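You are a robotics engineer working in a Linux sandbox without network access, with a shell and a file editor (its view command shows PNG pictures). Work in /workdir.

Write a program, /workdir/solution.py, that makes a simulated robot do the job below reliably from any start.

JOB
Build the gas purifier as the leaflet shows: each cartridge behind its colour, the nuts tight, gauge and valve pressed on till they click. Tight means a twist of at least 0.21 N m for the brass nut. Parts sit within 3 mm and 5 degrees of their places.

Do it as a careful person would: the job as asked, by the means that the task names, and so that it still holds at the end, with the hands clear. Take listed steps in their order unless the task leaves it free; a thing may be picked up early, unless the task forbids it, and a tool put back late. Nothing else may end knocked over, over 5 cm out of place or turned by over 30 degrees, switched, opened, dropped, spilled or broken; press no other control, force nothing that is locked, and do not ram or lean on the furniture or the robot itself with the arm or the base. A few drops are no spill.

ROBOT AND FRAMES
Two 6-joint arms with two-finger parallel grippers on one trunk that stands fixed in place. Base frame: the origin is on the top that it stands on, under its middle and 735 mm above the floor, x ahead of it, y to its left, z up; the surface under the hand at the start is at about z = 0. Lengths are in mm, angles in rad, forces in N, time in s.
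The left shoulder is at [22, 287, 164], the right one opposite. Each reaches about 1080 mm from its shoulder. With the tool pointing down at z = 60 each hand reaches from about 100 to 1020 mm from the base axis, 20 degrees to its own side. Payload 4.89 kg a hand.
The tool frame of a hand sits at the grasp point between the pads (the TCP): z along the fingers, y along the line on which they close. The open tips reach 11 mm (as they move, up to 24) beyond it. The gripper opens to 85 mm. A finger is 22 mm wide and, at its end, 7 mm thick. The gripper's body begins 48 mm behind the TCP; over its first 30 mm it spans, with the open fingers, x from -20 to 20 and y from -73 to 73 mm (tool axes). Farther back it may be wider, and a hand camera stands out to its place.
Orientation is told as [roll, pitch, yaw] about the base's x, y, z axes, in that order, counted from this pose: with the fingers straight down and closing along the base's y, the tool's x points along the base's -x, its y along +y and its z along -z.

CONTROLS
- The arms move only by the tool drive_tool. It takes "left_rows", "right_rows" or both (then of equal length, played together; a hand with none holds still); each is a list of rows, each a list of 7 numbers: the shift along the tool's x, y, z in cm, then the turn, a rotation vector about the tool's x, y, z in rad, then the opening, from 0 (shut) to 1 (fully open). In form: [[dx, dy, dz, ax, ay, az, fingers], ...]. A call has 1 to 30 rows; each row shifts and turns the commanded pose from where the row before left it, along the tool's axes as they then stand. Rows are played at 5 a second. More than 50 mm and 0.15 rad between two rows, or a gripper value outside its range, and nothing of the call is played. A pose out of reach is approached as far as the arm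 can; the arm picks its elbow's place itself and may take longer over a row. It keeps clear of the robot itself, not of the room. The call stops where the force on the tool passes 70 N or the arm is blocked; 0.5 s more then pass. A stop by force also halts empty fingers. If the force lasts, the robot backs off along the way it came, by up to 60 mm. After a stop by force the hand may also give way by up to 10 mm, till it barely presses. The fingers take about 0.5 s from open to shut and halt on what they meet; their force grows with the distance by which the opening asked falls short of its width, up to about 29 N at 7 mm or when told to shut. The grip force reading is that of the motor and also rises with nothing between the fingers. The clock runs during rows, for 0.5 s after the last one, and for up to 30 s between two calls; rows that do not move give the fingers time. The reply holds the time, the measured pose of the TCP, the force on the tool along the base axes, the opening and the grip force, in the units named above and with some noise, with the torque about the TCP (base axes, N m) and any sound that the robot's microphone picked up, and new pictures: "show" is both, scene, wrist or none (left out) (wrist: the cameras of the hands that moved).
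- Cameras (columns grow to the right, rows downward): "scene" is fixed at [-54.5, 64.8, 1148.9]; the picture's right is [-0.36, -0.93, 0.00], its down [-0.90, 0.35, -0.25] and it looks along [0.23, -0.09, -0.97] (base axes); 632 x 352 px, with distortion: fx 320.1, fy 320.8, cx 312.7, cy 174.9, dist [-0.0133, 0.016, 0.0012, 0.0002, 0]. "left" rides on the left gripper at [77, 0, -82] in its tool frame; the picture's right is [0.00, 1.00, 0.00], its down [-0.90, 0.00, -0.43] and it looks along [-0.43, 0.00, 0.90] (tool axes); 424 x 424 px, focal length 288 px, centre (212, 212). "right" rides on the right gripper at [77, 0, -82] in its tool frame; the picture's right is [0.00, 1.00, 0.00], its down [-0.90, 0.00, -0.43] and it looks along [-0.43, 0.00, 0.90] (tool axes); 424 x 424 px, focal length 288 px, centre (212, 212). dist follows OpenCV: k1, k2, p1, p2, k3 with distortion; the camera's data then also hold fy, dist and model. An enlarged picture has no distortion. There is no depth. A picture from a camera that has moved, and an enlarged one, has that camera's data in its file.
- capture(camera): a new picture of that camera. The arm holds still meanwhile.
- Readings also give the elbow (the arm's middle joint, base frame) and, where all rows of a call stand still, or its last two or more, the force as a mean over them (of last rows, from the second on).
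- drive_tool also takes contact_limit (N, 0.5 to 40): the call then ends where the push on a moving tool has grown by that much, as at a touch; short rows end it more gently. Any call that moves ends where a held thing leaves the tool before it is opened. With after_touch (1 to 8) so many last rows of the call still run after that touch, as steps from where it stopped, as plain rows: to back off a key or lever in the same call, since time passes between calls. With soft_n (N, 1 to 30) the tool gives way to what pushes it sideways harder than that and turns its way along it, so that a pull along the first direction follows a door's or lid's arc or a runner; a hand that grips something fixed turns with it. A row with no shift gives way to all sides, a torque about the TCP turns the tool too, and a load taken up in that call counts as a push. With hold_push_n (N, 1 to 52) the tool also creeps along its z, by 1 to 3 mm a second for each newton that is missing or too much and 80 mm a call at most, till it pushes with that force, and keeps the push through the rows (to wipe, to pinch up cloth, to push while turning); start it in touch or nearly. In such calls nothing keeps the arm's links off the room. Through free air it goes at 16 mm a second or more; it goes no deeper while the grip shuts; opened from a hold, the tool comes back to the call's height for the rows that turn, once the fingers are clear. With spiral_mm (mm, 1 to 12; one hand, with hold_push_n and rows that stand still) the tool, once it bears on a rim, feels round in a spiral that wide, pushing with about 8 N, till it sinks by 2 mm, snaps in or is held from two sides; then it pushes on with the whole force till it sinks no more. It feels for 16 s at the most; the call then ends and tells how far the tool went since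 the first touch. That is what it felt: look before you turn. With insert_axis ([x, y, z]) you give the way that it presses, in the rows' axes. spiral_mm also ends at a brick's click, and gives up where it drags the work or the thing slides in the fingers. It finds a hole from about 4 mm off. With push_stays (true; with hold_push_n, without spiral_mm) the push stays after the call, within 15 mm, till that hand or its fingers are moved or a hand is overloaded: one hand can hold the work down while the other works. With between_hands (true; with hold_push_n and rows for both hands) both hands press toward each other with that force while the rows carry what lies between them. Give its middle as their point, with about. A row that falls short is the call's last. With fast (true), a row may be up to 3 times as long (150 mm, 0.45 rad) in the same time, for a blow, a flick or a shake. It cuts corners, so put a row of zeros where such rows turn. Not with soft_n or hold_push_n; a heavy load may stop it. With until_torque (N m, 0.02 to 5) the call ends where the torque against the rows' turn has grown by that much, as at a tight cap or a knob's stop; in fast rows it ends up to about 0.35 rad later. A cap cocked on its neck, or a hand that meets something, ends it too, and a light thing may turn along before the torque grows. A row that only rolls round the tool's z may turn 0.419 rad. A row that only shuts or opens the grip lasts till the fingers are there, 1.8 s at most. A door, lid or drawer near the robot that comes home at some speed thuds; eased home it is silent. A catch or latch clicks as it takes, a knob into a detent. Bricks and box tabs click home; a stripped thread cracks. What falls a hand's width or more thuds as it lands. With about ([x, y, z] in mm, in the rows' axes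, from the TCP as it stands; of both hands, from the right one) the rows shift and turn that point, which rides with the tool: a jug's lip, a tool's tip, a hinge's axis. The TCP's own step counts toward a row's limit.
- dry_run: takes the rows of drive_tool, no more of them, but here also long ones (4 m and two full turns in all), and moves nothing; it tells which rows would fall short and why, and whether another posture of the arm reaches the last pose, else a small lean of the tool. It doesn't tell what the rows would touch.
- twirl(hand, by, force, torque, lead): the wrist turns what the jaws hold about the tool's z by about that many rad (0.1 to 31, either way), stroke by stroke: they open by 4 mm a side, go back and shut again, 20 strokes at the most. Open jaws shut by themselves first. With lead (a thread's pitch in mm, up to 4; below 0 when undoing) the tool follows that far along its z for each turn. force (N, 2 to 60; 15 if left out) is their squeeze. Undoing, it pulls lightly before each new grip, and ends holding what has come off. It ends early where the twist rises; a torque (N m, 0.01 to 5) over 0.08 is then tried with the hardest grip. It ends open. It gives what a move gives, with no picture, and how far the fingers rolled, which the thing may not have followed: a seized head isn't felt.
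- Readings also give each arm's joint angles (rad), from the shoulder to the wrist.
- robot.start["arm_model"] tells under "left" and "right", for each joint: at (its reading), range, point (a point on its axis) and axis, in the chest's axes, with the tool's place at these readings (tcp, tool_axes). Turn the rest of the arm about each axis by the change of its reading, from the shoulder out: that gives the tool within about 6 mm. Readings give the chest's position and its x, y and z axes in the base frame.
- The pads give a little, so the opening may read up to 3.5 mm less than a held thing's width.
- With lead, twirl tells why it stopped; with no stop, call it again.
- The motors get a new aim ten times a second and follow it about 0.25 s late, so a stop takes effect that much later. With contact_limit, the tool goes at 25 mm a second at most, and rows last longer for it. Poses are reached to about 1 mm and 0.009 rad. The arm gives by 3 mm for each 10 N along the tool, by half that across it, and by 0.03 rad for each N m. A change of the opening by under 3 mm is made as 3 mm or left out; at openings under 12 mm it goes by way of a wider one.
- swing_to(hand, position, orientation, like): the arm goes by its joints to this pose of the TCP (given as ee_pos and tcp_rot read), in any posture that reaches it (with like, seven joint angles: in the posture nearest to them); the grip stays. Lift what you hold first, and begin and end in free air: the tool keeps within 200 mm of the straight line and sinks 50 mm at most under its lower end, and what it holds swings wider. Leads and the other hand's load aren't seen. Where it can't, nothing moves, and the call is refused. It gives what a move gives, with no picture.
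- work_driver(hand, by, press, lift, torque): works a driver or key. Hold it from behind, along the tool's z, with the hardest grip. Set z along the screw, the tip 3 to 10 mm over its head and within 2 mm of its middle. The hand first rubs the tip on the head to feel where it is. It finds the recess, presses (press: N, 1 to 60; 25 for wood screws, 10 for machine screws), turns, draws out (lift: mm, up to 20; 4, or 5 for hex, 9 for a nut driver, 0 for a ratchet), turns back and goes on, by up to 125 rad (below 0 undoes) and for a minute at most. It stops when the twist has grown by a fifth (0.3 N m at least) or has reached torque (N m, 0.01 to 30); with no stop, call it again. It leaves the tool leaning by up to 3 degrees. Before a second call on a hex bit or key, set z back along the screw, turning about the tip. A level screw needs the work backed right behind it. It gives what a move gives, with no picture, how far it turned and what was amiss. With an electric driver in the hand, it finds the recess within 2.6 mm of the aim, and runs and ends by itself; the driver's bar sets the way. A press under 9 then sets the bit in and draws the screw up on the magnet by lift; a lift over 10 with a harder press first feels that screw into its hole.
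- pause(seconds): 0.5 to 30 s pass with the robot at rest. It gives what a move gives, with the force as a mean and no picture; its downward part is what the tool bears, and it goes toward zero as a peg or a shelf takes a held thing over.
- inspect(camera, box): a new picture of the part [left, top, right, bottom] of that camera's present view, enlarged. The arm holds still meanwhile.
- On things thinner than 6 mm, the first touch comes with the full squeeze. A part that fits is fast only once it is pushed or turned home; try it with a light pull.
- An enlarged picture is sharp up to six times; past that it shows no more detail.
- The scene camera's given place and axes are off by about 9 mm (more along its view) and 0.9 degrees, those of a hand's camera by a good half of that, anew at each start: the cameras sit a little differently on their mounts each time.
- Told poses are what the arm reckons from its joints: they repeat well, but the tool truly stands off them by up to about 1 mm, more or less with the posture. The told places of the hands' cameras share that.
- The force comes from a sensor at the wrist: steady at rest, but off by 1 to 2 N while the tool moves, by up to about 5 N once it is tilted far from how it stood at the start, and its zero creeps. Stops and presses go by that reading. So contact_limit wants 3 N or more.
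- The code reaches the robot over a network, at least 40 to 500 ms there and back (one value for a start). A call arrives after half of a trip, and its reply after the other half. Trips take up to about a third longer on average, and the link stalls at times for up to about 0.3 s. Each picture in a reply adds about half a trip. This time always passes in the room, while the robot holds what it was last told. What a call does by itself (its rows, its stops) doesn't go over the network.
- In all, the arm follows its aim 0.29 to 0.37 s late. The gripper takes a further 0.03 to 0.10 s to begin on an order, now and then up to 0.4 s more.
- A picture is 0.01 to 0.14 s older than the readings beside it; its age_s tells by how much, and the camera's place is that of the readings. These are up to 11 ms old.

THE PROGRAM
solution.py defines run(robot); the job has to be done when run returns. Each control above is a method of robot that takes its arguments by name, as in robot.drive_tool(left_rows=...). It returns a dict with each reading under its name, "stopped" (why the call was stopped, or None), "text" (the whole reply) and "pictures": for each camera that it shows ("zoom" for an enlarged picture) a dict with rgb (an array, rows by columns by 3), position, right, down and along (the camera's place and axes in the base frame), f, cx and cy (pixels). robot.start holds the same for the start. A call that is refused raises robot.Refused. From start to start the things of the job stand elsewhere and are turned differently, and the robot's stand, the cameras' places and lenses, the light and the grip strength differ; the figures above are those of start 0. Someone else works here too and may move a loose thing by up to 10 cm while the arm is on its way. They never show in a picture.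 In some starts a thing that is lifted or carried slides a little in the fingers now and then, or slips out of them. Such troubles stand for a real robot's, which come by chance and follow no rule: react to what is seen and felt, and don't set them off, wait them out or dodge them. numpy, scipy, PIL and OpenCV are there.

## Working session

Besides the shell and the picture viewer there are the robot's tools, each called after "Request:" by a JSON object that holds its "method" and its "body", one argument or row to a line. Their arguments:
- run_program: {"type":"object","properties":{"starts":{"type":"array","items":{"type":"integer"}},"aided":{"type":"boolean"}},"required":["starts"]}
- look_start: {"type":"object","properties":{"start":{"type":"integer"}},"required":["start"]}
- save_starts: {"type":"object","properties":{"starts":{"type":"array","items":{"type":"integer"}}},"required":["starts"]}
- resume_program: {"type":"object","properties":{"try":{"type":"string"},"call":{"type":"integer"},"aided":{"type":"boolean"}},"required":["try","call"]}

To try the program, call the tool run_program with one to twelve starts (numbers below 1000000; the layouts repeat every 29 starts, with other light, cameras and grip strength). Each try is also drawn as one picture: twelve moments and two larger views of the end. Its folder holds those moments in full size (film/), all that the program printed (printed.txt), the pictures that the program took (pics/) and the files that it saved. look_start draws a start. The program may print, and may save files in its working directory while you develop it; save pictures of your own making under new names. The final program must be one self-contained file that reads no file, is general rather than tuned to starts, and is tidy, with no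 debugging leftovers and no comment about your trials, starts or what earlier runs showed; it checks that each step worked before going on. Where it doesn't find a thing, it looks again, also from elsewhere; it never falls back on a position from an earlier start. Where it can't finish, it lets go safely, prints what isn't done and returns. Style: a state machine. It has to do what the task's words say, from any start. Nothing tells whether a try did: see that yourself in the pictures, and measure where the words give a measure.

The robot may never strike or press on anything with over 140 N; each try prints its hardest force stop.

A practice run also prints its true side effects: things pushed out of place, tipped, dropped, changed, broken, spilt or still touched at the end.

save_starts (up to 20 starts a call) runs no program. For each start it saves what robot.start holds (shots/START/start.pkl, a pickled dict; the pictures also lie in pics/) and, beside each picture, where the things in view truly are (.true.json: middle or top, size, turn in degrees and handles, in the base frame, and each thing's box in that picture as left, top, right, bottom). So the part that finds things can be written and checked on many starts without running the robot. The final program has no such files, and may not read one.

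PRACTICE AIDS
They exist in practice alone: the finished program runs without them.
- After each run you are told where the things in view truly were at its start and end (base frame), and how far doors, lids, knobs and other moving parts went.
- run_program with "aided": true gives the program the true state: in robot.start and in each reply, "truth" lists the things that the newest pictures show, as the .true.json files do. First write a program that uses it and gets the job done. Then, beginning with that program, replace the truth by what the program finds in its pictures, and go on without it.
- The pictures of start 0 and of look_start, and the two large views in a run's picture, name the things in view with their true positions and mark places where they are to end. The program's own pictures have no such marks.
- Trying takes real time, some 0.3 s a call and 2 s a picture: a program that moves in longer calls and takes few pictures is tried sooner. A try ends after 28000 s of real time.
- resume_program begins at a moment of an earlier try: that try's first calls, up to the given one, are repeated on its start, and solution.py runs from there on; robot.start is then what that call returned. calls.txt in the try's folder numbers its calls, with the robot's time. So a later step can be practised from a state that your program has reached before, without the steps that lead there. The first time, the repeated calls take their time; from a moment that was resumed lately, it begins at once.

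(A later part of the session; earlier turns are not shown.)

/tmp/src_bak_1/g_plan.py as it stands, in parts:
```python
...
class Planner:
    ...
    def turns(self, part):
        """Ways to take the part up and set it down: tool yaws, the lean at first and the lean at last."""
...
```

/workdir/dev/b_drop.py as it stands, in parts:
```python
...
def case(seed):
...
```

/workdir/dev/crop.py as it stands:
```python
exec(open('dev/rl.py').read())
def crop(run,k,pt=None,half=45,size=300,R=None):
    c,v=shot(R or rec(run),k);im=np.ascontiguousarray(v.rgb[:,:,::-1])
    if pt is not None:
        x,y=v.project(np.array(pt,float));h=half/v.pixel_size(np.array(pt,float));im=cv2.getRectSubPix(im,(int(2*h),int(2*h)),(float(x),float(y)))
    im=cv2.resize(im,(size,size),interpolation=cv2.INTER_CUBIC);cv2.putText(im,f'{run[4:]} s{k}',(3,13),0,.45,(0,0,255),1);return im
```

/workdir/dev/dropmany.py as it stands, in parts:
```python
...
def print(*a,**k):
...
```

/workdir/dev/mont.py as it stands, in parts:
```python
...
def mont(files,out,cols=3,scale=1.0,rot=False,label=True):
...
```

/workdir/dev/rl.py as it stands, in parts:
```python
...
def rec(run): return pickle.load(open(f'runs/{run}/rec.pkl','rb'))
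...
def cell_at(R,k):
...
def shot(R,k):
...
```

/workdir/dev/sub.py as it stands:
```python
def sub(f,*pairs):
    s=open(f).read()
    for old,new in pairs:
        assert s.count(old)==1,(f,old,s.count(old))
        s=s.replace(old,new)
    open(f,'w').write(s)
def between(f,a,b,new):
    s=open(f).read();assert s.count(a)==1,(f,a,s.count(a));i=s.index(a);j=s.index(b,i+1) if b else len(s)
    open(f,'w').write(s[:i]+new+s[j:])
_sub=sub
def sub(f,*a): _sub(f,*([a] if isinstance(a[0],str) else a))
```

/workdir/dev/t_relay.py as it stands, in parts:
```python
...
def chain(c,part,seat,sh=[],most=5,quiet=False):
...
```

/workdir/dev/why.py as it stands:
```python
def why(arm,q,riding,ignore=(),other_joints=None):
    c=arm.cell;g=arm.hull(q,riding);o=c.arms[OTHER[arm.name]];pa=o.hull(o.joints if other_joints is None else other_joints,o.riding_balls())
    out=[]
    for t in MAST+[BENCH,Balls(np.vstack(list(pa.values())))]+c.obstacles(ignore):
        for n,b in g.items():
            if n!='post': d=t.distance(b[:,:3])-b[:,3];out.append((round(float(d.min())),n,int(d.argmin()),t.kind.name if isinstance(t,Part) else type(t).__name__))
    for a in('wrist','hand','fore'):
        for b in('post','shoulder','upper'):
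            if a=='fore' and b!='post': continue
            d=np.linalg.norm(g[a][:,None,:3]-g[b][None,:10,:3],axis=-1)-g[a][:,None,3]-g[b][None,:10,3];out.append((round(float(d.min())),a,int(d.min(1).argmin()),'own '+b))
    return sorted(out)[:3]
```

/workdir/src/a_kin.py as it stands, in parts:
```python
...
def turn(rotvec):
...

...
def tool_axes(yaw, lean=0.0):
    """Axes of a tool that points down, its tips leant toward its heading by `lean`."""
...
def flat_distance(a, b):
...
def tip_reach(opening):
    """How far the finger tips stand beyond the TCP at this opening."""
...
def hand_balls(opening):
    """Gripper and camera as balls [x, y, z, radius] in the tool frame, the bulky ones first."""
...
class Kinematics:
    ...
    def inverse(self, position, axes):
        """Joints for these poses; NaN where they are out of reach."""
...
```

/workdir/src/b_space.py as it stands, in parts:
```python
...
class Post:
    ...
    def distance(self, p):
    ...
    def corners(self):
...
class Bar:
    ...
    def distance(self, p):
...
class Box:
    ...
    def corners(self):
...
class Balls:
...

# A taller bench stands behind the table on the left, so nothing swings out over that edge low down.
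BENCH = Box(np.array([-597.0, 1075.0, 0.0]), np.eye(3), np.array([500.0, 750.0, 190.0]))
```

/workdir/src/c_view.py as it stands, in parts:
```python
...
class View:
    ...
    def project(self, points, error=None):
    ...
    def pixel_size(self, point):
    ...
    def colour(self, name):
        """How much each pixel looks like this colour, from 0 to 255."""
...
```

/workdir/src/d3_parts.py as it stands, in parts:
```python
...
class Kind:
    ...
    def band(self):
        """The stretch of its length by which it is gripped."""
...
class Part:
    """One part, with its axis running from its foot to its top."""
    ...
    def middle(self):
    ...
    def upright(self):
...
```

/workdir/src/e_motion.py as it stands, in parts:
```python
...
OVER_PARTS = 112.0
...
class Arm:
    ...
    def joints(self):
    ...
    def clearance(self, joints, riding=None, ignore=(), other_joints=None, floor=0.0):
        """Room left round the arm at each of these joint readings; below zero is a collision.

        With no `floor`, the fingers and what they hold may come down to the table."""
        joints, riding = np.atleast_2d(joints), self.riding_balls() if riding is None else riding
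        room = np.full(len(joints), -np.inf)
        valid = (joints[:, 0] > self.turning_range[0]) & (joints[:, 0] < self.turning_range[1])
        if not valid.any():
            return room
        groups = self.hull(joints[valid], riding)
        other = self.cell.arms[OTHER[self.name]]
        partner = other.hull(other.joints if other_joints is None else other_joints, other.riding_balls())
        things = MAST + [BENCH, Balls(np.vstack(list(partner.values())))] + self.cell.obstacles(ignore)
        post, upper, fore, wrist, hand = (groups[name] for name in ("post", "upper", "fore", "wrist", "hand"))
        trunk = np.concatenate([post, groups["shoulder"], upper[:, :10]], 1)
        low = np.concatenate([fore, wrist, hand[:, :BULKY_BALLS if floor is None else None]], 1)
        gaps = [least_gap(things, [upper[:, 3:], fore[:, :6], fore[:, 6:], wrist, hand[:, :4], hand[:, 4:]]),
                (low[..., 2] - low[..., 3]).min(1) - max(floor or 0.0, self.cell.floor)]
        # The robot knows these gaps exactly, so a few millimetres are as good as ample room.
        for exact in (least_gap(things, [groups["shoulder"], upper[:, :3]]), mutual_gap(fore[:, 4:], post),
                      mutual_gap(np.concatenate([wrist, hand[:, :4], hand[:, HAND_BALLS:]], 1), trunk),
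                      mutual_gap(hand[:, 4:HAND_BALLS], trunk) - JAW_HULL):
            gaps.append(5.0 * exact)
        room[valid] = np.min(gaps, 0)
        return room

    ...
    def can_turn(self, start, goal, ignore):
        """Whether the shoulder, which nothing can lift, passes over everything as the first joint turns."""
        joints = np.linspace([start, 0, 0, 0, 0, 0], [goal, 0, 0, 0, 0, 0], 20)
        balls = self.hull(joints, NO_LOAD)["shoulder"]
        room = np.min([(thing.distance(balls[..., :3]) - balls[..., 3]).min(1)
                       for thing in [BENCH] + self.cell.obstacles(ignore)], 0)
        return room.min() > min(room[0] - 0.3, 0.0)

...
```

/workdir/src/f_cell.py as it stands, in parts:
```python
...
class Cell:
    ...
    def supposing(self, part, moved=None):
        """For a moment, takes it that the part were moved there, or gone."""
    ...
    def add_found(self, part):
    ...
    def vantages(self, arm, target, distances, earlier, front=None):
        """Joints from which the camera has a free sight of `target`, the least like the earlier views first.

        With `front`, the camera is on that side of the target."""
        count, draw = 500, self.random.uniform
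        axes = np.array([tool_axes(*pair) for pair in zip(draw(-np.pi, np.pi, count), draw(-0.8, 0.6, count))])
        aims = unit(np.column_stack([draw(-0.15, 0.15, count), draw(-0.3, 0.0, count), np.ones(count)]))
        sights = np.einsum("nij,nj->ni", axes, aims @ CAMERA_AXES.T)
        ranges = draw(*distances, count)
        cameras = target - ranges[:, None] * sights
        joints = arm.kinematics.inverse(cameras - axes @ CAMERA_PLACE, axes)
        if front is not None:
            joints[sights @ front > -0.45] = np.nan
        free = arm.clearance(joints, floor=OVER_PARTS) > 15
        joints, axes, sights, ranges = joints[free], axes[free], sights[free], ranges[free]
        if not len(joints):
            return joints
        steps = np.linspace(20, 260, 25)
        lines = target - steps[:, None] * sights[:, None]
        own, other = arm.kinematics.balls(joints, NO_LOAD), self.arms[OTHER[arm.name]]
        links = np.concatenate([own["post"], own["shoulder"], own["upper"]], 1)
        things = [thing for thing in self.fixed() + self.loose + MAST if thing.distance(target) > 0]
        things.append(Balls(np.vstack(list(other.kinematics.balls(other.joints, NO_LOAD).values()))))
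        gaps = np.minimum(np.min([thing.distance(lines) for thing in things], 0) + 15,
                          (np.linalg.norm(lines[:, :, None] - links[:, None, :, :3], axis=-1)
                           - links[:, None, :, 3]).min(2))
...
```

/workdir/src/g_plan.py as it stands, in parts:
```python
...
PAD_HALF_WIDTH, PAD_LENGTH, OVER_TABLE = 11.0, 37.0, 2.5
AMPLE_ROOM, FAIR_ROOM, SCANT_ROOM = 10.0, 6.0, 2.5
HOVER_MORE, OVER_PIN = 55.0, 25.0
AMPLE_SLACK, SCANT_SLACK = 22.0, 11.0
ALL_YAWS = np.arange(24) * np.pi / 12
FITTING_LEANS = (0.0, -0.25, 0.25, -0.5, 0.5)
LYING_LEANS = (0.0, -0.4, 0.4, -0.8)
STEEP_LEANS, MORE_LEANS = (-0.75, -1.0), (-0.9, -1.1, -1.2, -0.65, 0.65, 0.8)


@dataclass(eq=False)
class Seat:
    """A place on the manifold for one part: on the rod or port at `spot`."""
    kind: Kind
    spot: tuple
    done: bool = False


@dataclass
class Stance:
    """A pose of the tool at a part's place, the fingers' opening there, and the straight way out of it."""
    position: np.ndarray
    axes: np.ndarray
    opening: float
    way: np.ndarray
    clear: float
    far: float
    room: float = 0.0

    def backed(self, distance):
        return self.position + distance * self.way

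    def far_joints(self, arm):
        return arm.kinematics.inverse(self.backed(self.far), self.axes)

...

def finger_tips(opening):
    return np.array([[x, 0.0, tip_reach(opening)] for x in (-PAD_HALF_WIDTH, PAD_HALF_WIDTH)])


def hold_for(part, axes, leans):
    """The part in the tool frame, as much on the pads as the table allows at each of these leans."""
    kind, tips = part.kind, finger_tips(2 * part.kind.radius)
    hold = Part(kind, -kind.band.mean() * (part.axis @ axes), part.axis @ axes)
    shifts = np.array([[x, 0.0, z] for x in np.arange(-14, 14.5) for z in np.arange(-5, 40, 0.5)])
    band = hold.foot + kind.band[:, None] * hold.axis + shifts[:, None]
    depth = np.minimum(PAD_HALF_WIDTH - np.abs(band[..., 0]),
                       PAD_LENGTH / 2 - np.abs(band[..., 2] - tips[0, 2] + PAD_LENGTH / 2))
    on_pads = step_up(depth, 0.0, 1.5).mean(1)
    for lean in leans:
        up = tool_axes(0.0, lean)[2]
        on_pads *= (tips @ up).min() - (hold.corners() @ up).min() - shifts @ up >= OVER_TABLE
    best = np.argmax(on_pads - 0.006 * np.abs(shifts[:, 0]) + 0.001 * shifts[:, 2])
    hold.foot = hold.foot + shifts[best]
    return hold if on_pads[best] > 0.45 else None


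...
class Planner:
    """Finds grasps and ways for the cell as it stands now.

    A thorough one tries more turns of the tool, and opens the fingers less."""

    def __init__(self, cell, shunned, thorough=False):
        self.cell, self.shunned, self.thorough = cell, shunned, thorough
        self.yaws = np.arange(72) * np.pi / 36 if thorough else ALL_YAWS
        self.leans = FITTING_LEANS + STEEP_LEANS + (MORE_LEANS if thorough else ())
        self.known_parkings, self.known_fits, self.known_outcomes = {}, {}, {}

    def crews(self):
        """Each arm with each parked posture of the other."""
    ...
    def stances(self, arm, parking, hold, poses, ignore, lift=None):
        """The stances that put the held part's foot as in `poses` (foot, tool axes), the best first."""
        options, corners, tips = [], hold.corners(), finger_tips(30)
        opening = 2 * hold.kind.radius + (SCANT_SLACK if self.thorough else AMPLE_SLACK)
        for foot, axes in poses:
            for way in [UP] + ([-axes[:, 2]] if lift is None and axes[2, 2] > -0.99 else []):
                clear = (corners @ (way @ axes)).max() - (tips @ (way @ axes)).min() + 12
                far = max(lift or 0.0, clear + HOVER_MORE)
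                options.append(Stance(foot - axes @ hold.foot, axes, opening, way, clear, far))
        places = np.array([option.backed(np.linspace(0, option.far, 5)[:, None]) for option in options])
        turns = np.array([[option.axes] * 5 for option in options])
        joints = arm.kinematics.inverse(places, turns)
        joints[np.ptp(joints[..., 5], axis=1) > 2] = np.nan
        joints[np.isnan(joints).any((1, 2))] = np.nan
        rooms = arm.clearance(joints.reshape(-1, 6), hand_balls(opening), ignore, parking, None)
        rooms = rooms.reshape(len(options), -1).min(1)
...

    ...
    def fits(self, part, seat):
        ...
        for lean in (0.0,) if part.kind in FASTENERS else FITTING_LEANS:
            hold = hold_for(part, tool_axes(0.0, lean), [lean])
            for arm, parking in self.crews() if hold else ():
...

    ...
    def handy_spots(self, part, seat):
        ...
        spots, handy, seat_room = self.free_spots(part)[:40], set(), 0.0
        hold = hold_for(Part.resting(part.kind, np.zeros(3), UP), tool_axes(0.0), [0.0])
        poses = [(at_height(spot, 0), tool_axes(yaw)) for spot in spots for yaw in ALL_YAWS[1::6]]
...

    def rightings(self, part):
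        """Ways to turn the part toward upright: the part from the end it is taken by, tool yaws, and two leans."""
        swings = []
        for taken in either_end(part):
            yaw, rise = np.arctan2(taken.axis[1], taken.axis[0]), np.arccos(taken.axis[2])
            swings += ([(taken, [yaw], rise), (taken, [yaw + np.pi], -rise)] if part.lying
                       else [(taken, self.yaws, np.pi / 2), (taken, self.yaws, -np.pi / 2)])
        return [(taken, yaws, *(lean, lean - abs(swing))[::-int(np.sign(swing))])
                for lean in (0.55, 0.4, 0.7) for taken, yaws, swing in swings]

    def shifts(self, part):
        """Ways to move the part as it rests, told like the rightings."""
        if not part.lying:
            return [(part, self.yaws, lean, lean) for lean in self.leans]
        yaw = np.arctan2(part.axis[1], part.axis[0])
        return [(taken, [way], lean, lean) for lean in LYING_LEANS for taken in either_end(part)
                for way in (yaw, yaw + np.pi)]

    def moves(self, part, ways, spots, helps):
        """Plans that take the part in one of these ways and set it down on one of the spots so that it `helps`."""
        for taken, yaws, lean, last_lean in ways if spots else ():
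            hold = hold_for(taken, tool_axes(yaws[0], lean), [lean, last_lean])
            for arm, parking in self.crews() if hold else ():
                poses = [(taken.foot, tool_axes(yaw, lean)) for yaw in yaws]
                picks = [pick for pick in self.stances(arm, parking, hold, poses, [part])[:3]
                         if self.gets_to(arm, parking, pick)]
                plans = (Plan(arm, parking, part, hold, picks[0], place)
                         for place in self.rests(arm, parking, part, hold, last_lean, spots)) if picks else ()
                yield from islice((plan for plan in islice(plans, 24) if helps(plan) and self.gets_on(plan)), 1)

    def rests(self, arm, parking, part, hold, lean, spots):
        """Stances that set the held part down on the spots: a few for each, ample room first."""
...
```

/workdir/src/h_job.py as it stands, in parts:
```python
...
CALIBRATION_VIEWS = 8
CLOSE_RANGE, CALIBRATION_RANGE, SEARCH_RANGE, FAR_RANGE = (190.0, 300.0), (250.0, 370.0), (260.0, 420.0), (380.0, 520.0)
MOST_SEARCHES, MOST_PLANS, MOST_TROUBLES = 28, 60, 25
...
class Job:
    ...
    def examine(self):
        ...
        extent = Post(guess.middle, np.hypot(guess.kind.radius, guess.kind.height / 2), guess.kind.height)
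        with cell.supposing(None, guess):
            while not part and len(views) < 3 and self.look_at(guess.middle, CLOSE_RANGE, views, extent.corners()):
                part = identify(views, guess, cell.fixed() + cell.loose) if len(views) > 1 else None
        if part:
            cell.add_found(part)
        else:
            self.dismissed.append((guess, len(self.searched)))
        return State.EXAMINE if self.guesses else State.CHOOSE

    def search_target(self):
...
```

```bash
cd /workdir && cat > dev/why2.py <<'E'
"""why no move: python dev/why2.py RUN x y"""
exec(open('dev/b_drop.py').read().split("if sys.argv[0]")[0]);exec(open('dev/why.py').read())
def diagnose(c,part):
    P=Planner(c,[],True);res=[]
    for name,ways in(('right',P.rightings(part) if not part.upright else []),('shift',P.shifts(part))):
        best={}
        for taken,yaws,lean,last in ways:
            hold=hold_for(taken,tool_axes(yaws[0],lean),[lean,last])
            if hold is None: continue
            for arm,parking in P.crews():
                axes=np.array([tool_axes(y,lean) for y in yaws]);q=arm.kinematics.inverse(taken.foot-axes@hold.foot,axes)
                hb=hand_balls(2*part.kind.radius+11);r=arm.clearance(q,hb,[part],parking,None);k=r.argmax()
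                if r[k]>best.get(arm.name,(-1e9,))[0]: best[arm.name]=(round(r[k]),lean,round(float(parking[0]),2),why(arm,q[k],hb,[part],parking)[0])
        print('  ',name,best)
    print('   parkings',{h:[round(float(p[0]),2) for p in v] for h,v in P.known_parkings.items()})
if sys.argv[1]=='b':
    for s in sys.argv[2:]:
        run,k,c,p,seat,gp=case(int(s));print(s,run,p.kind.name,p.middle.round(),p.axis.round(1),round(gp));diagnose(c,p)
else:
    R=rec(sys.argv[1]);c=cell_at(R,len(R['states'])-1);part=min(c.loose,key=lambda p:flat_distance(p.middle,[float(sys.argv[2]),float(sys.argv[3])]));diagnose(c,part)
E
python3 dev/why2.py 037_start213 187 362; python3 dev/why2.py 037_start217 189 -39; ls /tmp/*.txt /tmp/*.log 2>/dev/null | head
```

```text
   right {'left': (0, np.float64(-0.8707963267948966), 1.1, (0, 'wrist', 9, 'Surroundings')), 'right': (-5, 0.7, -1.6, (-5, 'upper', 13, 'Bar'))}
   shift {'right': (-2, 0.0, 0.55, (-2, 'upper', 13, 'Bar')), 'left': (-33, -0.8, 0.65, (-7, 'hand', 2, 'own shoulder'))}
   parkings {'right': [0.24, 0.55, 0.0, -0.55, -0.3, -1.1, -1.6], 'left': [0.65, 0.0, -0.55, 0.3, -0.3, -1.1, -1.6, 1.1]}
   right {'right': (-9, 0.4, -1.6, (-6, 'hand', 11, 'sleeve')), 'left': (-15, 0.7, 1.1, (-15, 'hand', 37, 'Box'))}
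   shift {'right': (-1, 0.0, 0.55, (-1, 'hand', 10, 'sleeve')), 'left': (-16, -0.8, 0.78, (-16, 'hand', 16, 'Box'))}
   parkings {'right': [0.55, 0.0, -0.55, 0.3, -0.3, -1.1, -1.6], 'left': [0.78, 0.55, 0.0, -0.55, 0.3, -0.3, -1.1, -1.6, 1.1]}
/tmp/a.txt
/tmp/b.txt
/tmp/b2.txt
/tmp/bd0.txt
/tmp/bd1.txt
/tmp/flip.txt
/tmp/o1.txt
/tmp/o2.txt
/tmp/p1.txt
/tmp/p2.txt
```

```bash
cd /workdir && (python3 dev/b_drop.py 0 100 > /tmp/bd0.txt 2>&1 &) ; python3 dev/b_drop.py 100 100 > /tmp/bd1.txt 2>&1 & sleep 570; wc -l /tmp/bd?.txt; grep -h BAD /tmp/bd?.txt | cut -c1-160
```

```text
  100 /tmp/bd0.txt
  100 /tmp/bd1.txt
  200 total
21 BAD 028_start11 23 sleeve [186.0, 49.0] [0.1, -1.0, 0.0] gap2 ['NONE 44s']
33 BAD 031_start27 16 lid [242.0, -217.0] [-0.3, 1.0, 0.0] gap1 ['NONE 19s']
57 BAD 026_start15 4 sleeve [379.0, -124.0] [-0.1, -1.0, 0.0] gap5 ['NONE 44s']
76 BAD 030_start16 14 nut [350.0, -118.0] [0.9, 0.3, 0.0] gap1 ['NONE 9s']
80 BAD 031_start3 12 nut [345.0, -182.0] [-0.5, -0.8, 0.0] gap2 ['NONE 9s']
86 BAD 031_start7 13 nut [246.0, -218.0] [0.0, 0.0, 1.0] gap6 ['NONE 16s']
92 BAD 028_start24 12 nut [240.0, -396.0] [0.0, 0.0, 1.0] gap8 ['NONE 14s']
125 BAD 028_start24 17 valve [323.0, -515.0] [0.2, -1.0, 0.1] gap133 ['NONE 4s']
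141 BAD 028_start14 14 nut [166.0, -380.0] [-0.6, 0.4, 0.7] gap19 ['NONE 8s']
159 BAD 031_start27 28 nut [342.0, -231.0] [1.0, 0.0, 0.0] gap1 ['NONE 10s']
166 BAD 031_start4 19 nut [221.0, -261.0] [-1.0, 0.2, 0.0] gap2 ['NONE 14s']
180 BAD 026_start7 11 nut [242.0, -228.0] [-0.2, 0.7, 0.7] gap12 ['NONE 12s']
194 BAD 031_start4 23 nut [152.0, -434.0] [0.9, -0.4, 0.0] gap4 ['NONE 8s']
199 BAD 028_start22 15 nut [160.0, -382.0] [-0.0, 0.7, 0.7] gap13 ['NONE 10s']
```

```bash
cd /workdir && (python3 dev/why2.py b 21 33 57 76 80 86 92 > /tmp/w0.txt 2>&1 &); python3 dev/why2.py b 125 141 159 166 180 194 199 > /tmp/w1.txt 2>&1; sleep 10; cat /tmp/w0.txt /tmp/w1.txt | grep -v parkings | sed "s/np.float64//g;s/, /,/g;s/'//g" | sed -E 's/([0-9]\.[0-9]{2})[0-9]+/\1/g' | cut -c1-200
```

```text
21 028_start11 sleeve [186.  49.  24.] [ 0.1 -1.   0. ] 2
   right {right: (-5,0.55,0.55,(-5,hand,26,Box)),left: (-57,0.4,1.1,(-11,wrist,5,own upper))}
   shift {right: (-5,-0.4,0.55,(-5,hand,19,Box)),left: (-57,0.4,1.1,(-11,wrist,5,own upper))}
33 031_start27 lid [ 242. -217.   25.] [-0.3  1.   0. ] 1
   right {right: (-10,(-0.87),-1.6,(-10,hand,12,Box)),left: (-208,(-1.02),1.1,(-42,shoulder,4,Box))}
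   shift {right: (-1,0.0,0.55,(-1,hand,12,Box)),left: (-216,-0.8,1.1,(-43,shoulder,4,Box))}
57 026_start15 sleeve [ 379. -124.   24.] [-0.1 -1.   0. ] 5
   right {right: (2,0.4,0.48,(2,hand,23,Box)),left: (0,0.55,0.78,(0,hand,23,Box))}
   shift {right: (2,-0.4,0.48,(2,hand,30,Box)),left: (-1,-0.8,0.78,(-1,hand,30,Box))}
76 030_start16 brass nut [ 350. -118.   14.] [0.9 0.3 0. ] 1
   right {right: (-11,(-0.87),0.22,(-11,wrist,9,Board)),left: (-11,(-0.87),0.81,(-11,wrist,9,Board))}
   shift {right: (-4,-0.8,-1.6,(-4,hand,34,Box)),left: (-4,-0.8,1.1,(-4,hand,34,Box))}
80 031_start3 brass nut [ 345. -182.   14.] [-0.5 -0.8  0. ] 2
   right {left: (-236,0.4,1.1,(-47,shoulder,4,Box)),right: (-38,0.4,-1.6,(-8,wrist,5,own upper))}
   shift {right: (-5,0.0,0.35,(-5,hand,19,Box)),left: (-29,-0.8,1.1,(-10,hand,30,Box))}
86 031_start7 brass nut [ 246. -218.    8.] [0. 0. 1.] 6
   right {}
   shift {right: (0,0.0,-1.6,(0,hand,30,Box)),left: (-60,-1.2,-0.33,(-44,hand,0,sleeve))}
92 028_start24 brass nut [ 240. -396.    8.] [0. 0. 1.] 8
   right {}
   shift {left: (-164,-1.2,0.46,(-40,wrist,0,Board)),right: (0,-1.0,0.53,(0,hand,19,brass nut))}
125 028_start24 relief valve [ 323. -515.   14.] [ 0.2 -1.   0.1] 133
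   right {right: (-83,(-0.92),-1.6,(-73,fore,10,Surroundings))}
   shift {right: (-61,0.0,-1.6,(-12,shoulder,5,lid)),left: (-251,-0.8,-0.07,(-52,wrist,4,sleeve))}
141 028_start14 brass nut [ 166. -380.   13.] [-0.6  0.4  0.7] 19
   right {left: (-296,(-0.12),1.1,(-59,shoulder,4,Box))}
   shift {left: (-273,-0.4,0.64,(-55,shoulder,4,Box)),right: (-175,-0.8,-1.6,(-35,hand,2,own shoulder))}
159 031_start27 brass nut [ 342. -231.   14.] [1. 0. 0.] 1
   right {right: (-16,(-0.87),0.55,(-16,wrist,9,Board)),left: (-86,(-1.17),-0.11,(-81,wrist,0,Surroundings))}
   shift {right: (-2,-0.8,-1.6,(-2,hand,33,Box)),left: (-112,-0.8,-0.11,(-22,shoulder,4,Box))}
166 031_start4 brass nut [ 221. -261.   14.] [-1.   0.2  0. ] 2
   right {left: (-292,0.4,-0.76,(-58,shoulder,4,Box))}
   shift {right: (-10,0.4,-1.6,(-10,hand,19,Box)),left: (-193,-0.8,1.1,(-39,shoulder,4,Box))}
180 026_start7 brass nut [ 242. -228.   13.] [-0.2  0.7  0.7] 12
   right {right: (-2,(-0.12),0.5,(-2,hand,16,Box)),left: (-224,0.7,1.1,(-45,shoulder,4,Box))}
   shift {right: (-1,0.0,0.5,(-1,hand,16,Box)),left: (-221,-0.8,1.1,(-44,shoulder,4,Box))}
194 031_start4 brass nut [ 152. -434.   14.] [ 0.9 -0.4  0. ] 4
   right {right: (-76,(-1.02),-1.6,(7,hand,19,own post))}
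   shift {left: (-296,0.0,1.1,(-59,shoulder,4,Box)),right: (-99,-0.8,-1.6,(-12,hand,2,own shoulder))}
199 028_start22 brass nut [ 160. -382.   13.] [-0.   0.7  0.7] 13
   right {left: (-277,0.7,1.1,(-55,shoulder,4,Box))}
   shift {left: (-275,-0.8,1.1,(-55,shoulder,4,Box)),right: (-123,-0.8,-1.6,(-14,wrist,5,own upper))}
```

```bash
cd /workdir && cp -r src /tmp/src_bak_2 && grep -n "BENCH" src/*.py dev/why.py && python3 - <<'E'
import sys;sys.path.insert(0,'dev')
from sub import sub
sub('src/b_space.py',("""# A taller bench stands behind the table on the left, so nothing swings out over that edge low down.
BENCH = Box(np.array([-597.0, 1075.0, 0.0]), np.eye(3), np.array([500.0, 750.0, 190.0]))""",
"""# Behind the table on the left stand a higher bench and, farther out, tall furniture.
FURNITURE = [Box(np.array([-597.0, 1075.0, 0.0]), np.eye(3), np.array([500.0, 750.0, 190.0])),
             Box(np.array([-597.0, 1400.0, 0.0]), np.eye(3), np.array([500.0, 750.0, 1500.0]))]"""))
sub('src/e_motion.py',("MAST + [BENCH, Balls(","MAST + FURNITURE + [Balls("),("for thing in [BENCH] + self","for thing in FURNITURE + self"))
sub('dev/why.py',"MAST+[BENCH,","MAST+FURNITURE+[")
sub('src/f_cell.py',("""        free = arm.clearance(joints, floor=OVER_PARTS) > 15
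""","""        joints[self.surroundings.distance(cameras * [1, 1, 0]) < 0] = np.nan
        free = arm.clearance(joints, floor=OVER_PARTS) > 15
"""),("steps = np.linspace(20, 260, 25)","steps = np.arange(20, max(distances[0], 270), 10)"),
('''        With `front`, the camera is on that side of the target."""''','''        The camera stays over the work area; with `front`, on that side of the target."""'''))
sub('src/h_job.py',("(260.0, 420.0), (380.0, 520.0)","(260.0, 420.0), (400.0, 900.0)"),
("""        with cell.supposing(None, guess):
            while not part""","""        self.dismissed.append((guess, len(self.searched)))
        with cell.supposing(None, guess):
            while not part"""),
("""            cell.add_found(part)
        else:
            self.dismissed.append((guess, len(self.searched)))
""","""            self.dismissed.pop()
            cell.add_found(part)
"""))
E
grep -n "Surroundings\|surroundings" src/*.py
```

```text
src/b_space.py:112:BENCH = Box(np.array([-597.0, 1075.0, 0.0]), np.eye(3), np.array([500.0, 750.0, 190.0]))
src/e_motion.py:83:        things = MAST + [BENCH, Balls(np.vstack(list(partner.values())))] + self.cell.obstacles(ignore)
src/e_motion.py:128:                       for thing in [BENCH] + self.cell.obstacles(ignore)], 0)
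dev/why.py:4:    for t in MAST+[BENCH,Balls(np.vstack(list(pa.values())))]+c.obstacles(ignore):
src/b_space.py:65:class Surroundings:
src/f_cell.py:29:        self.work_places, self.outposts, self.surroundings = [], [], None
src/f_cell.py:46:        things = self.fixed() + self.loose + self.lost + self.look_alikes + [self.surroundings]
src/f_cell.py:92:            far_out = self.surroundings and self.surroundings.distance(place) < 0
src/f_cell.py:95:        self.surroundings = Surroundings(self.work_places, feet, self.outposts)
src/f_cell.py:142:        joints[self.surroundings.distance(cameras * [1, 1, 0]) < 0] = np.nan
src/h_job.py:430:            return State.CHOOSE if cell.surroundings else State.SURVEY
```

```bash
cd /workdir && python3 - <<'E'
import sys;sys.path.insert(0,'dev')
from sub import sub,between
sub('src/f_cell.py',"cameras * [1, 1, 0]) < 0] = np.nan","cameras * [1, 1, 0]) < -100] = np.nan")
sub('src/g_plan.py',
("AMPLE_ROOM, FAIR_ROOM, SCANT_ROOM = 10.0, 6.0, 2.5","AMPLE_ROOM, FAIR_ROOM, SCANT_ROOM = 10.0, 6.0, 1.5"),
("AMPLE_SLACK, SCANT_SLACK = 22.0, 11.0","AMPLE_SLACK, SCANT_SLACK = 22.0, 9.0"),
("LYING_LEANS = (0.0, -0.4, 0.4, -0.8)\n","LYING_LEANS, LYING_ROLLS, OFF_MIDDLE = (0.0, -0.4, 0.4, -0.8), (0.25, -0.25, 0.5, -0.5), 7.0\n"),
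('''def finger_tips(opening):
    return np.array([[x, 0.0, tip_reach(opening)] for x in (-PAD_HALF_WIDTH, PAD_HALF_WIDTH)])


def hold_for(part, axes, leans):
    """The part in the tool frame, as much on the pads as the table allows at each of these leans."""
    kind, tips = part.kind, finger_tips(2 * part.kind.radius)
    hold = Part(kind, -kind.band.mean() * (part.axis @ axes), part.axis @ axes)
    shifts = np.array([[x, 0.0, z] for x in np.arange(-14, 14.5) for z in np.arange(-5, 40, 0.5)])
''','''@dataclass
class Way:
    """A way to move a part: the part from the end it is taken by, the tool's turns to take it, and its last lean.

    With `aside`, the part is held that far off the middle of the pads."""
    taken: Part
    turns: list
    last_lean: float
    aside: float = 0.0


def finger_tips(width):
    """The outer corners of the finger tips, as far down and out as they get round a thing of this width."""
    return np.array([[x, y, tip_reach(width)] for x in (-PAD_HALF_WIDTH, PAD_HALF_WIDTH)
                     for y in (-width / 2 - 11, width / 2 + 11)])


def hold_for(part, axes, last_lean, aside=0.0):
    """The part in the tool frame, as much on the pads as the table allows with these axes and at the last lean."""
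    kind, tips = part.kind, finger_tips(2 * part.kind.radius)
    hold = Part(kind, -kind.band.mean() * (part.axis @ axes), part.axis @ axes)
    sideways = [aside] if aside else np.arange(-14, 14.5)
    shifts = np.array([[x, 0.0, z] for x in sideways for z in np.arange(-5, 40, 0.5)])
'''),
('''    for lean in leans:
        up = tool_axes(0.0, lean)[2]
''','''    for up in (axes[2], tool_axes(0.0, last_lean)[2]):
'''),
("corners, tips = [], hold.corners(), finger_tips(30)","corners, tips = [], hold.corners(), finger_tips(30.0)"),
("hold_for(part, tool_axes(0.0, lean), [lean])","hold_for(part, tool_axes(0.0, lean), lean)"),
("tool_axes(0.0), [0.0])","tool_axes(0.0), 0.0)"),
("opens the fingers less.","opens the fingers less, and holds parts askew."))
s=open('src/g_plan.py').read()
a=s.index("    def rightings(");b=s.index("                picks = [pick for pick in self.stances(arm, parking, hold, poses, [part])[:3]")
s=s[:a]+'''    def rightings(self, part):
        """The ways to turn the part toward upright."""
        swings, ways = [], []
        for taken in either_end(part):
            yaw, rise = np.arctan2(taken.axis[1], taken.axis[0]), np.arccos(taken.axis[2])
            swings += ([(taken, [yaw], rise), (taken, [yaw + np.pi], -rise)] if part.lying
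                       else [(taken, self.yaws, np.pi / 2), (taken, self.yaws, -np.pi / 2)])
        for lean, (taken, yaws, swing) in product((0.55, 0.4, 0.7), swings):
            first, last = (lean - swing, lean) if swing > 0 else (lean, lean + swing)
            ways.append(Way(taken, [tool_axes(yaw, first) for yaw in yaws], last))
        return ways

    def shifts(self, part):
        """The ways to move the part as it rests."""
        asides = (0.0, OFF_MIDDLE, -OFF_MIDDLE) if self.thorough else (0.0,)
        if not part.lying:
            return [Way(part, [tool_axes(yaw, lean) for yaw in self.yaws], lean, aside)
                    for aside in asides for lean in self.leans]
        styles = [(0.0, aside) for aside in asides] + [(roll, 0.0) for roll in LYING_ROLLS if self.thorough]
        along = np.arctan2(part.axis[1], part.axis[0])
        return [Way(taken, [turn(roll * part.axis) @ tool_axes(yaw, lean)], lean, aside) for roll, aside in styles
                for lean in LYING_LEANS for taken in either_end(part) for yaw in (along, along + np.pi)]

    def moves(self, part, ways, spots, helps):
        """Plans that take the part in one of these ways and set it down on one of the spots so that it `helps`."""
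        for way in ways if spots else ():
            hold = hold_for(way.taken, way.turns[0], way.last_lean, way.aside)
            for arm, parking in self.crews() if hold else ():
                poses = [(way.taken.foot, axes) for axes in way.turns]
'''+s[b:]
s=s.replace("self.rests(arm, parking, part, hold, last_lean, spots)) if picks","self.rests(arm, parking, part, hold, way.last_lean, spots)) if picks")
open('src/g_plan.py','w').write(s)
sub('dev/why2.py',("for taken,yaws,lean,last in ways:\n            hold=hold_for(taken,tool_axes(yaws[0],lean),[lean,last])","for w in ways:\n            taken,lean=w.taken,(round(w.last_lean,2),w.aside,round(w.turns[0][2,1],2));hold=hold_for(taken,w.turns[0],w.last_lean,w.aside)"),("np.array([tool_axes(y,lean) for y in yaws])","np.array(w.turns)"),("radius+11","radius+9"))
E
python3 - <<'E'
# check the old formula for first/last lean
import numpy as np
for lean,swing in((.55,1.57),(.55,-1.57)):
    print((lean, lean - abs(swing))[::-int(np.sign(swing))], (lean - swing, lean) if swing > 0 else (lean, lean + swing))
E
cd /workdir; cat > /tmp/x.py <<'E'
exec(open('dev/t_relay.py').read())
for run,x,y in(('037_start213',187,362),('037_start217',189,-39)):
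    R=rec(run);c=cell_at(R,len(R['states'])-1);part=min(c.loose,key=lambda p:flat_distance(p.middle,[x,y]));seat=next(s for st in c.steps for s in st if s.kind is part.kind and not s.done);print(run,chain(c,part,seat),flush=True)
E
(python3 /tmp/x.py; python3 dev/b_drop.py - 21 33 57 76 80) > /tmp/w0.txt 2>&1 & timeout 560 python3 dev/b_drop.py - 86 92 125 141 159 166 180 194 199 > /tmp/w1.txt 2>&1; sleep 15; cat /tmp/w0.txt /tmp/w1.txt
```

```text
(-1.02, 0.55) (-1.02, 0.55)
(0.55, -1.02) (0.55, -1.02)
037_start213 (['r r25 [340.0, 300.0] z0.0 16s', 'l r32 [340.0, 300.0] z1.0 1s', 'fit r33 0s'], True)
037_start217 (['NONE 52s'], False)
21 BAD 028_start11 23 sleeve [186.0, 49.0] [0.1, -1.0, 0.0] gap2 ['NONE 43s']
33 OK  031_start27 16 lid [242.0, -217.0] [-0.3, 1.0, 0.0] gap1 ['r r11 [320.0, -360.0] z0.0 14s', 'r r18 [100.0, 120.0] z1.0 1s', 'fit r28 0s']
86 OK  031_start7 13 nut [246.0, -218.0] [0.0, 0.0, 1.0] gap6 ['r r7 [140.0, -160.0] z1.0 37s', 'fit r30 0s']
92 OK  028_start24 12 nut [240.0, -396.0] [0.0, 0.0, 1.0] gap8 ['r r3 [360.0, -260.0] z1.0 29s', 'fit r24 0s']
125 OK  028_start24 17 valve [323.0, -515.0] [0.2, -1.0, 0.1] gap133 ['r r14 [360.0, -460.0] z0.1 6s', 'r r24 [360.0, -460.0] z1.0 2s', 'fit r7 1s']
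141 BAD 028_start14 14 nut [166.0, -380.0] [-0.6, 0.4, 0.7] gap19 ['NONE 7s']
159 OK  031_start27 28 nut [342.0, -231.0] [1.0, 0.0, 0.0] gap1 ['r r5 [320.0, -300.0] z0.0 12s', 'r r14 [320.0, -300.0] z1.0 1s', 'fit r30 0s']
166 BAD 031_start4 19 nut [221.0, -261.0] [-1.0, 0.2, 0.0] gap2 ['NONE 13s']
180 OK  026_start7 11 nut [242.0, -228.0] [-0.2, 0.7, 0.7] gap12 ['r r8 [140.0, -160.0] z0.7 11s', 'r r26 [140.0, -160.0] z1.0 1s', 'fit r25 0s']
194 BAD 031_start4 23 nut [152.0, -434.0] [0.9, -0.4, 0.0] gap4 ['NONE 6s']
199 BAD 028_start22 15 nut [160.0, -382.0] [-0.0, 0.7, 0.7] gap13 ['NONE 9s']
```

```bash
cd /workdir && sleep 100; cat /tmp/w0.txt | tail -3;  (python3 dev/why2.py 037_start217 189 -39;  python3 dev/why2.py b 21 166) 2>&1 | grep -v parkings | sed "s/np.float64//g;s/, /,/g;s/'//g" | sed -E 's/([0-9]\.[0-9]{2})[0-9]+/\1/g' | cut -c1-220
```

```text
57 OK  026_start15 4 sleeve [379.0, -124.0] [-0.1, -1.0, 0.0] gap5 ['r r9 [80.0, -120.0] z0.0 48s', 'r r19 [120.0, -160.0] z1.0 2s', 'fit r31 0s']
76 BAD 030_start16 14 nut [350.0, -118.0] [0.9, 0.3, 0.0] gap1 ['NONE 9s']
80 BAD 031_start3 12 nut [345.0, -182.0] [-0.5, -0.8, 0.0] gap2 ['NONE 12s']
   right {right: (-9,((-1.17),0.0,(0.0)),-1.6,(-6,hand,11,sleeve)),left: (-15,((-0.87),0.0,(0.0)),0.78,(-15,hand,37,Box))}
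   shift {right: (1,(-0.4,-7.0,(0.0)),-1.6,(1,hand,16,Box)),left: (-15,(-0.8,-7.0,(0.0)),0.78,(-15,hand,16,Box))}
21 028_start11 sleeve [186.  49.  24.] [ 0.1 -1.   0. ] 2
   right {right: (-4,((-1.02),0.0,(0.0)),0.55,(-4,hand,26,Box)),left: (-57,((-1.17),0.0,(0.0)),1.1,(-11,wrist,5,own upper))}
   shift {right: (1,(0.0,0.0,(-0.25)),-1.6,(1,hand,19,Box)),left: (-10,(0.4,0.0,(-0.25)),1.1,(-10,hand,37,Box))}
166 031_start4 brass nut [ 221. -261.   14.] [-1.   0.2  0. ] 2
   right {left: (-292,((-1.17),0.0,(0.0)),-0.76,(-58,shoulder,4,Box))}
   shift {right: (-8,(0.4,0.0,(-0.25)),-1.1,(-8,hand,19,Box)),left: (-175,(-0.8,0.0,(-0.25)),-0.76,(-35,shoulder,4,Box))}
```

```bash
cd /workdir && sed -i 's/SCANT_ROOM = 10.0, 6.0, 1.5/SCANT_ROOM = 10.0, 6.0, 0.5/' src/g_plan.py && cat > dev/t_blk.py <<'E'
from crop import *
E
cat > dev/t_blk.py <<'E'
exec(open('dev/crop.py').read())
ims=[]
for run,pt,col in(('037_start212',(306,49,39),'clear'),('037_start214',(275,-14,80),'clear'),('037_start216',(244,-78,45),'black')):
    R=rec(run);ks=[k for k,p in enumerate(R['shots']) if p['tag']=='search' and any('centre' in t and np.linalg.norm(np.array(t['centre'])-pt)<3 for t in p['truth'] or [])]
    print(run,ks)
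    for k in ks[:2]:
        c,v=shot(R,k);ims.append(crop(run,k,pt,110,280,R))
        v.rgb=np.dstack([v.colour(col),v.colour('table')//3,v.colour(col)*0]);x,y=v.project(np.array(pt,float));h=110/v.pixel_size(np.array(pt,float))
        ims.append(cv2.resize(cv2.getRectSubPix(np.ascontiguousarray(v.rgb[:,:,::-1]),(int(2*h),int(2*h)),(float(x),float(y))),(280,280)))
mont(ims,'v/a.png',4)
E
python3 dev/t_blk.py
```

```text
037_start212 [71, 75, 76, 77, 78, 79, 80, 81, 82, 86, 87, 88, 89, 90, 91, 92, 93, 97, 98, 99, 100, 101, 102, 103, 104, 108, 109, 110, 111, 112, 119, 120]
037_start214 [87, 88, 89, 90, 91, 92, 93, 94, 95, 96, 97, 98, 99, 100, 101, 102, 103, 104, 105, 106, 107, 108, 109, 110, 111, 112, 113, 114]
037_start216 [40, 41, 45, 49, 51, 52, 53, 54, 55, 56, 57, 60, 64, 68, 72, 76, 77, 78, 79, 83, 84, 85, 89, 90, 94, 98, 99, 103, 110, 111, 118, 119]
```

View /workdir/v/a.png

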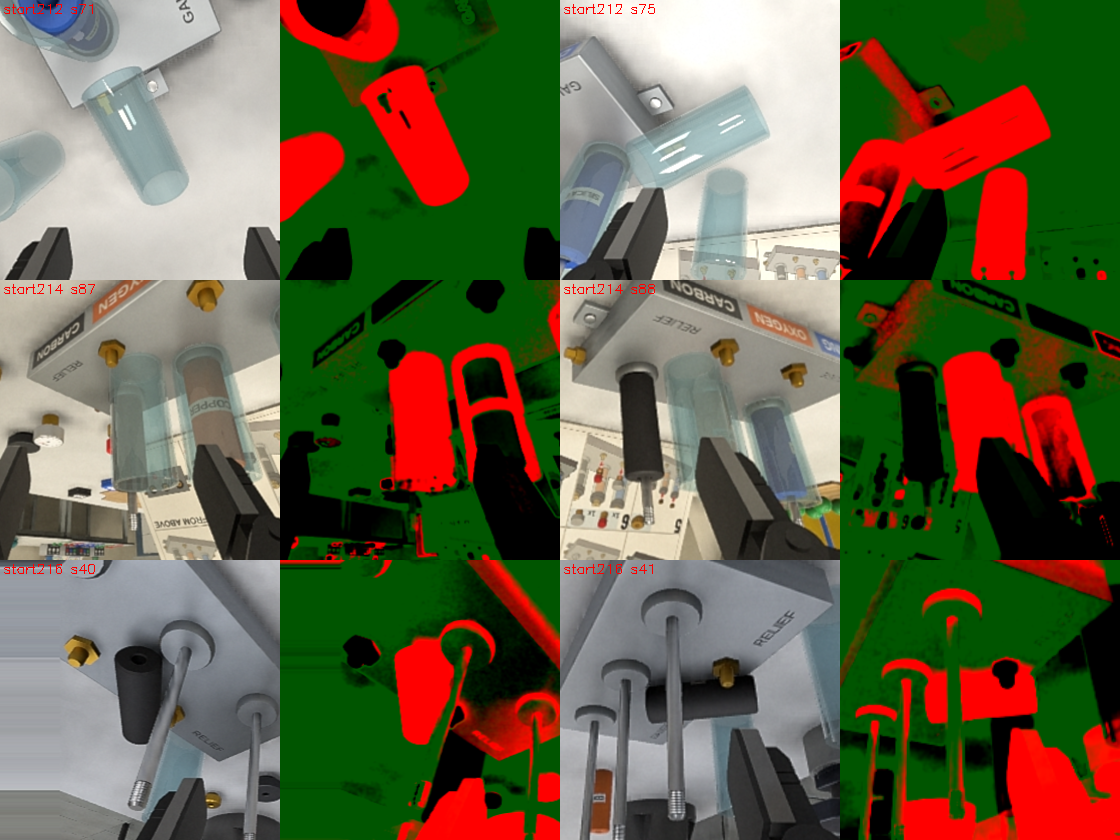

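```bash
cd /workdir && grep -n "fit_pose(\|fit_part(\|\.pins\|\.solids\|\.block\|\.upright\|\.lying" src/*.py | cut -c1-170
```

```text
src/c_view.py:271:def fit_pose(views, edges_for, pose_of, start, spread, reaches, usable=None):
src/d1_manifold.py:60:                values, share = fit_pose([view], manifold_edges, level_pose, start, np.array([5.0, 5.0, 0.05]),
src/d1_manifold.py:80:        self.block = [self.box([BLOCK_FRONT, -BLOCK_SIDE, 0], [BLOCK_BACK, BLOCK_SIDE, BLOCK_TOP]),
src/d1_manifold.py:82:        self.pins = {spot: Post(self.point([*spot, 0]), ROD_RADIUS, ROD_TOP) for spot in RODS}
src/d1_manifold.py:83:        self.pins.update({spot: Post(self.point([*spot, 0]), PORT_RADIUS, PORT_TOP)
src/d1_manifold.py:85:        self.solids = self.block + list(self.pins.values())
src/d1_manifold.py:106:            values, share = fit_pose([view], manifold_edges, level_pose, self.by_hand[view.arm.name],
src/d3_parts.py:82:        return Part.resting(self.kind, self.middle, lying if self.lying else np.sign(self.axis[2]) * UP)
src/d4_finding.py:27:    if not part.upright:
src/d4_finding.py:87:            colour, z = (face, kind.height) if face and sample.upright else (kind.marker.colour, sample.mark[2])
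src/d4_finding.py:128:def fit_part(view, usable, kind, pose_of, spread):
src/d4_finding.py:138:    values, share = fit_pose([view], lambda eye: part_edges(kind, eye), frame, start, np.array(spread), reaches,
src/d4_finding.py:152:        found, share = fit_part(view, usable, part.kind, pose_of, [5.0, 5.0, 0.3])
src/d4_finding.py:199:        found, share = fit_part(view, usable, part.kind, lambda v: (part.at(rise) + v, UP), [0.15, 0.15, 5.0])
src/d4_finding.py:235:            values, share = fit_pose([view], lambda eye: self.edges, pose_of, np.array([slid, 0.0, swung]),
src/f_cell.py:43:        return self.boards + ([] if self.manifold is None else self.manifold.solids) + self.fitted
src/g_plan.py:96:    return [part, part.reversed()] if part.lying and part.kind.ends_alike else [part]
src/g_plan.py:165:        pin = self.cell.manifold.pins[seat.spot]
src/g_plan.py:191:        if not part.upright:
src/g_plan.py:212:        free &= (away > 50) | (not part.upright)
src/g_plan.py:240:            swings += ([(taken, [yaw], rise), (taken, [yaw + np.pi], -rise)] if part.lying
src/g_plan.py:250:        if not part.lying:
src/g_plan.py:277:            for place in places[:6 if hold.out_of(*poses[0]).lying else 1]:
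src/g_plan.py:310:            return not moved.upright or planner.fit_room(moved, seat) >= min(AMPLE_ROOM, seat_room - 1)
src/g_plan.py:316:        ways = self.shifts(part) if part.upright else self.rightings(part)
src/g_plan.py:318:        if part.upright or (direct and direct.room >= FAIR_ROOM):
src/g_plan.py:327:            return any(planner.fit_room(part, seat) > 0 or (not part.upright and planner.relay(part, seat))
src/h_job.py:319:        entry = self.seat_point(self.cell.manifold.pins[plan.seat.spot].top + 4)
```

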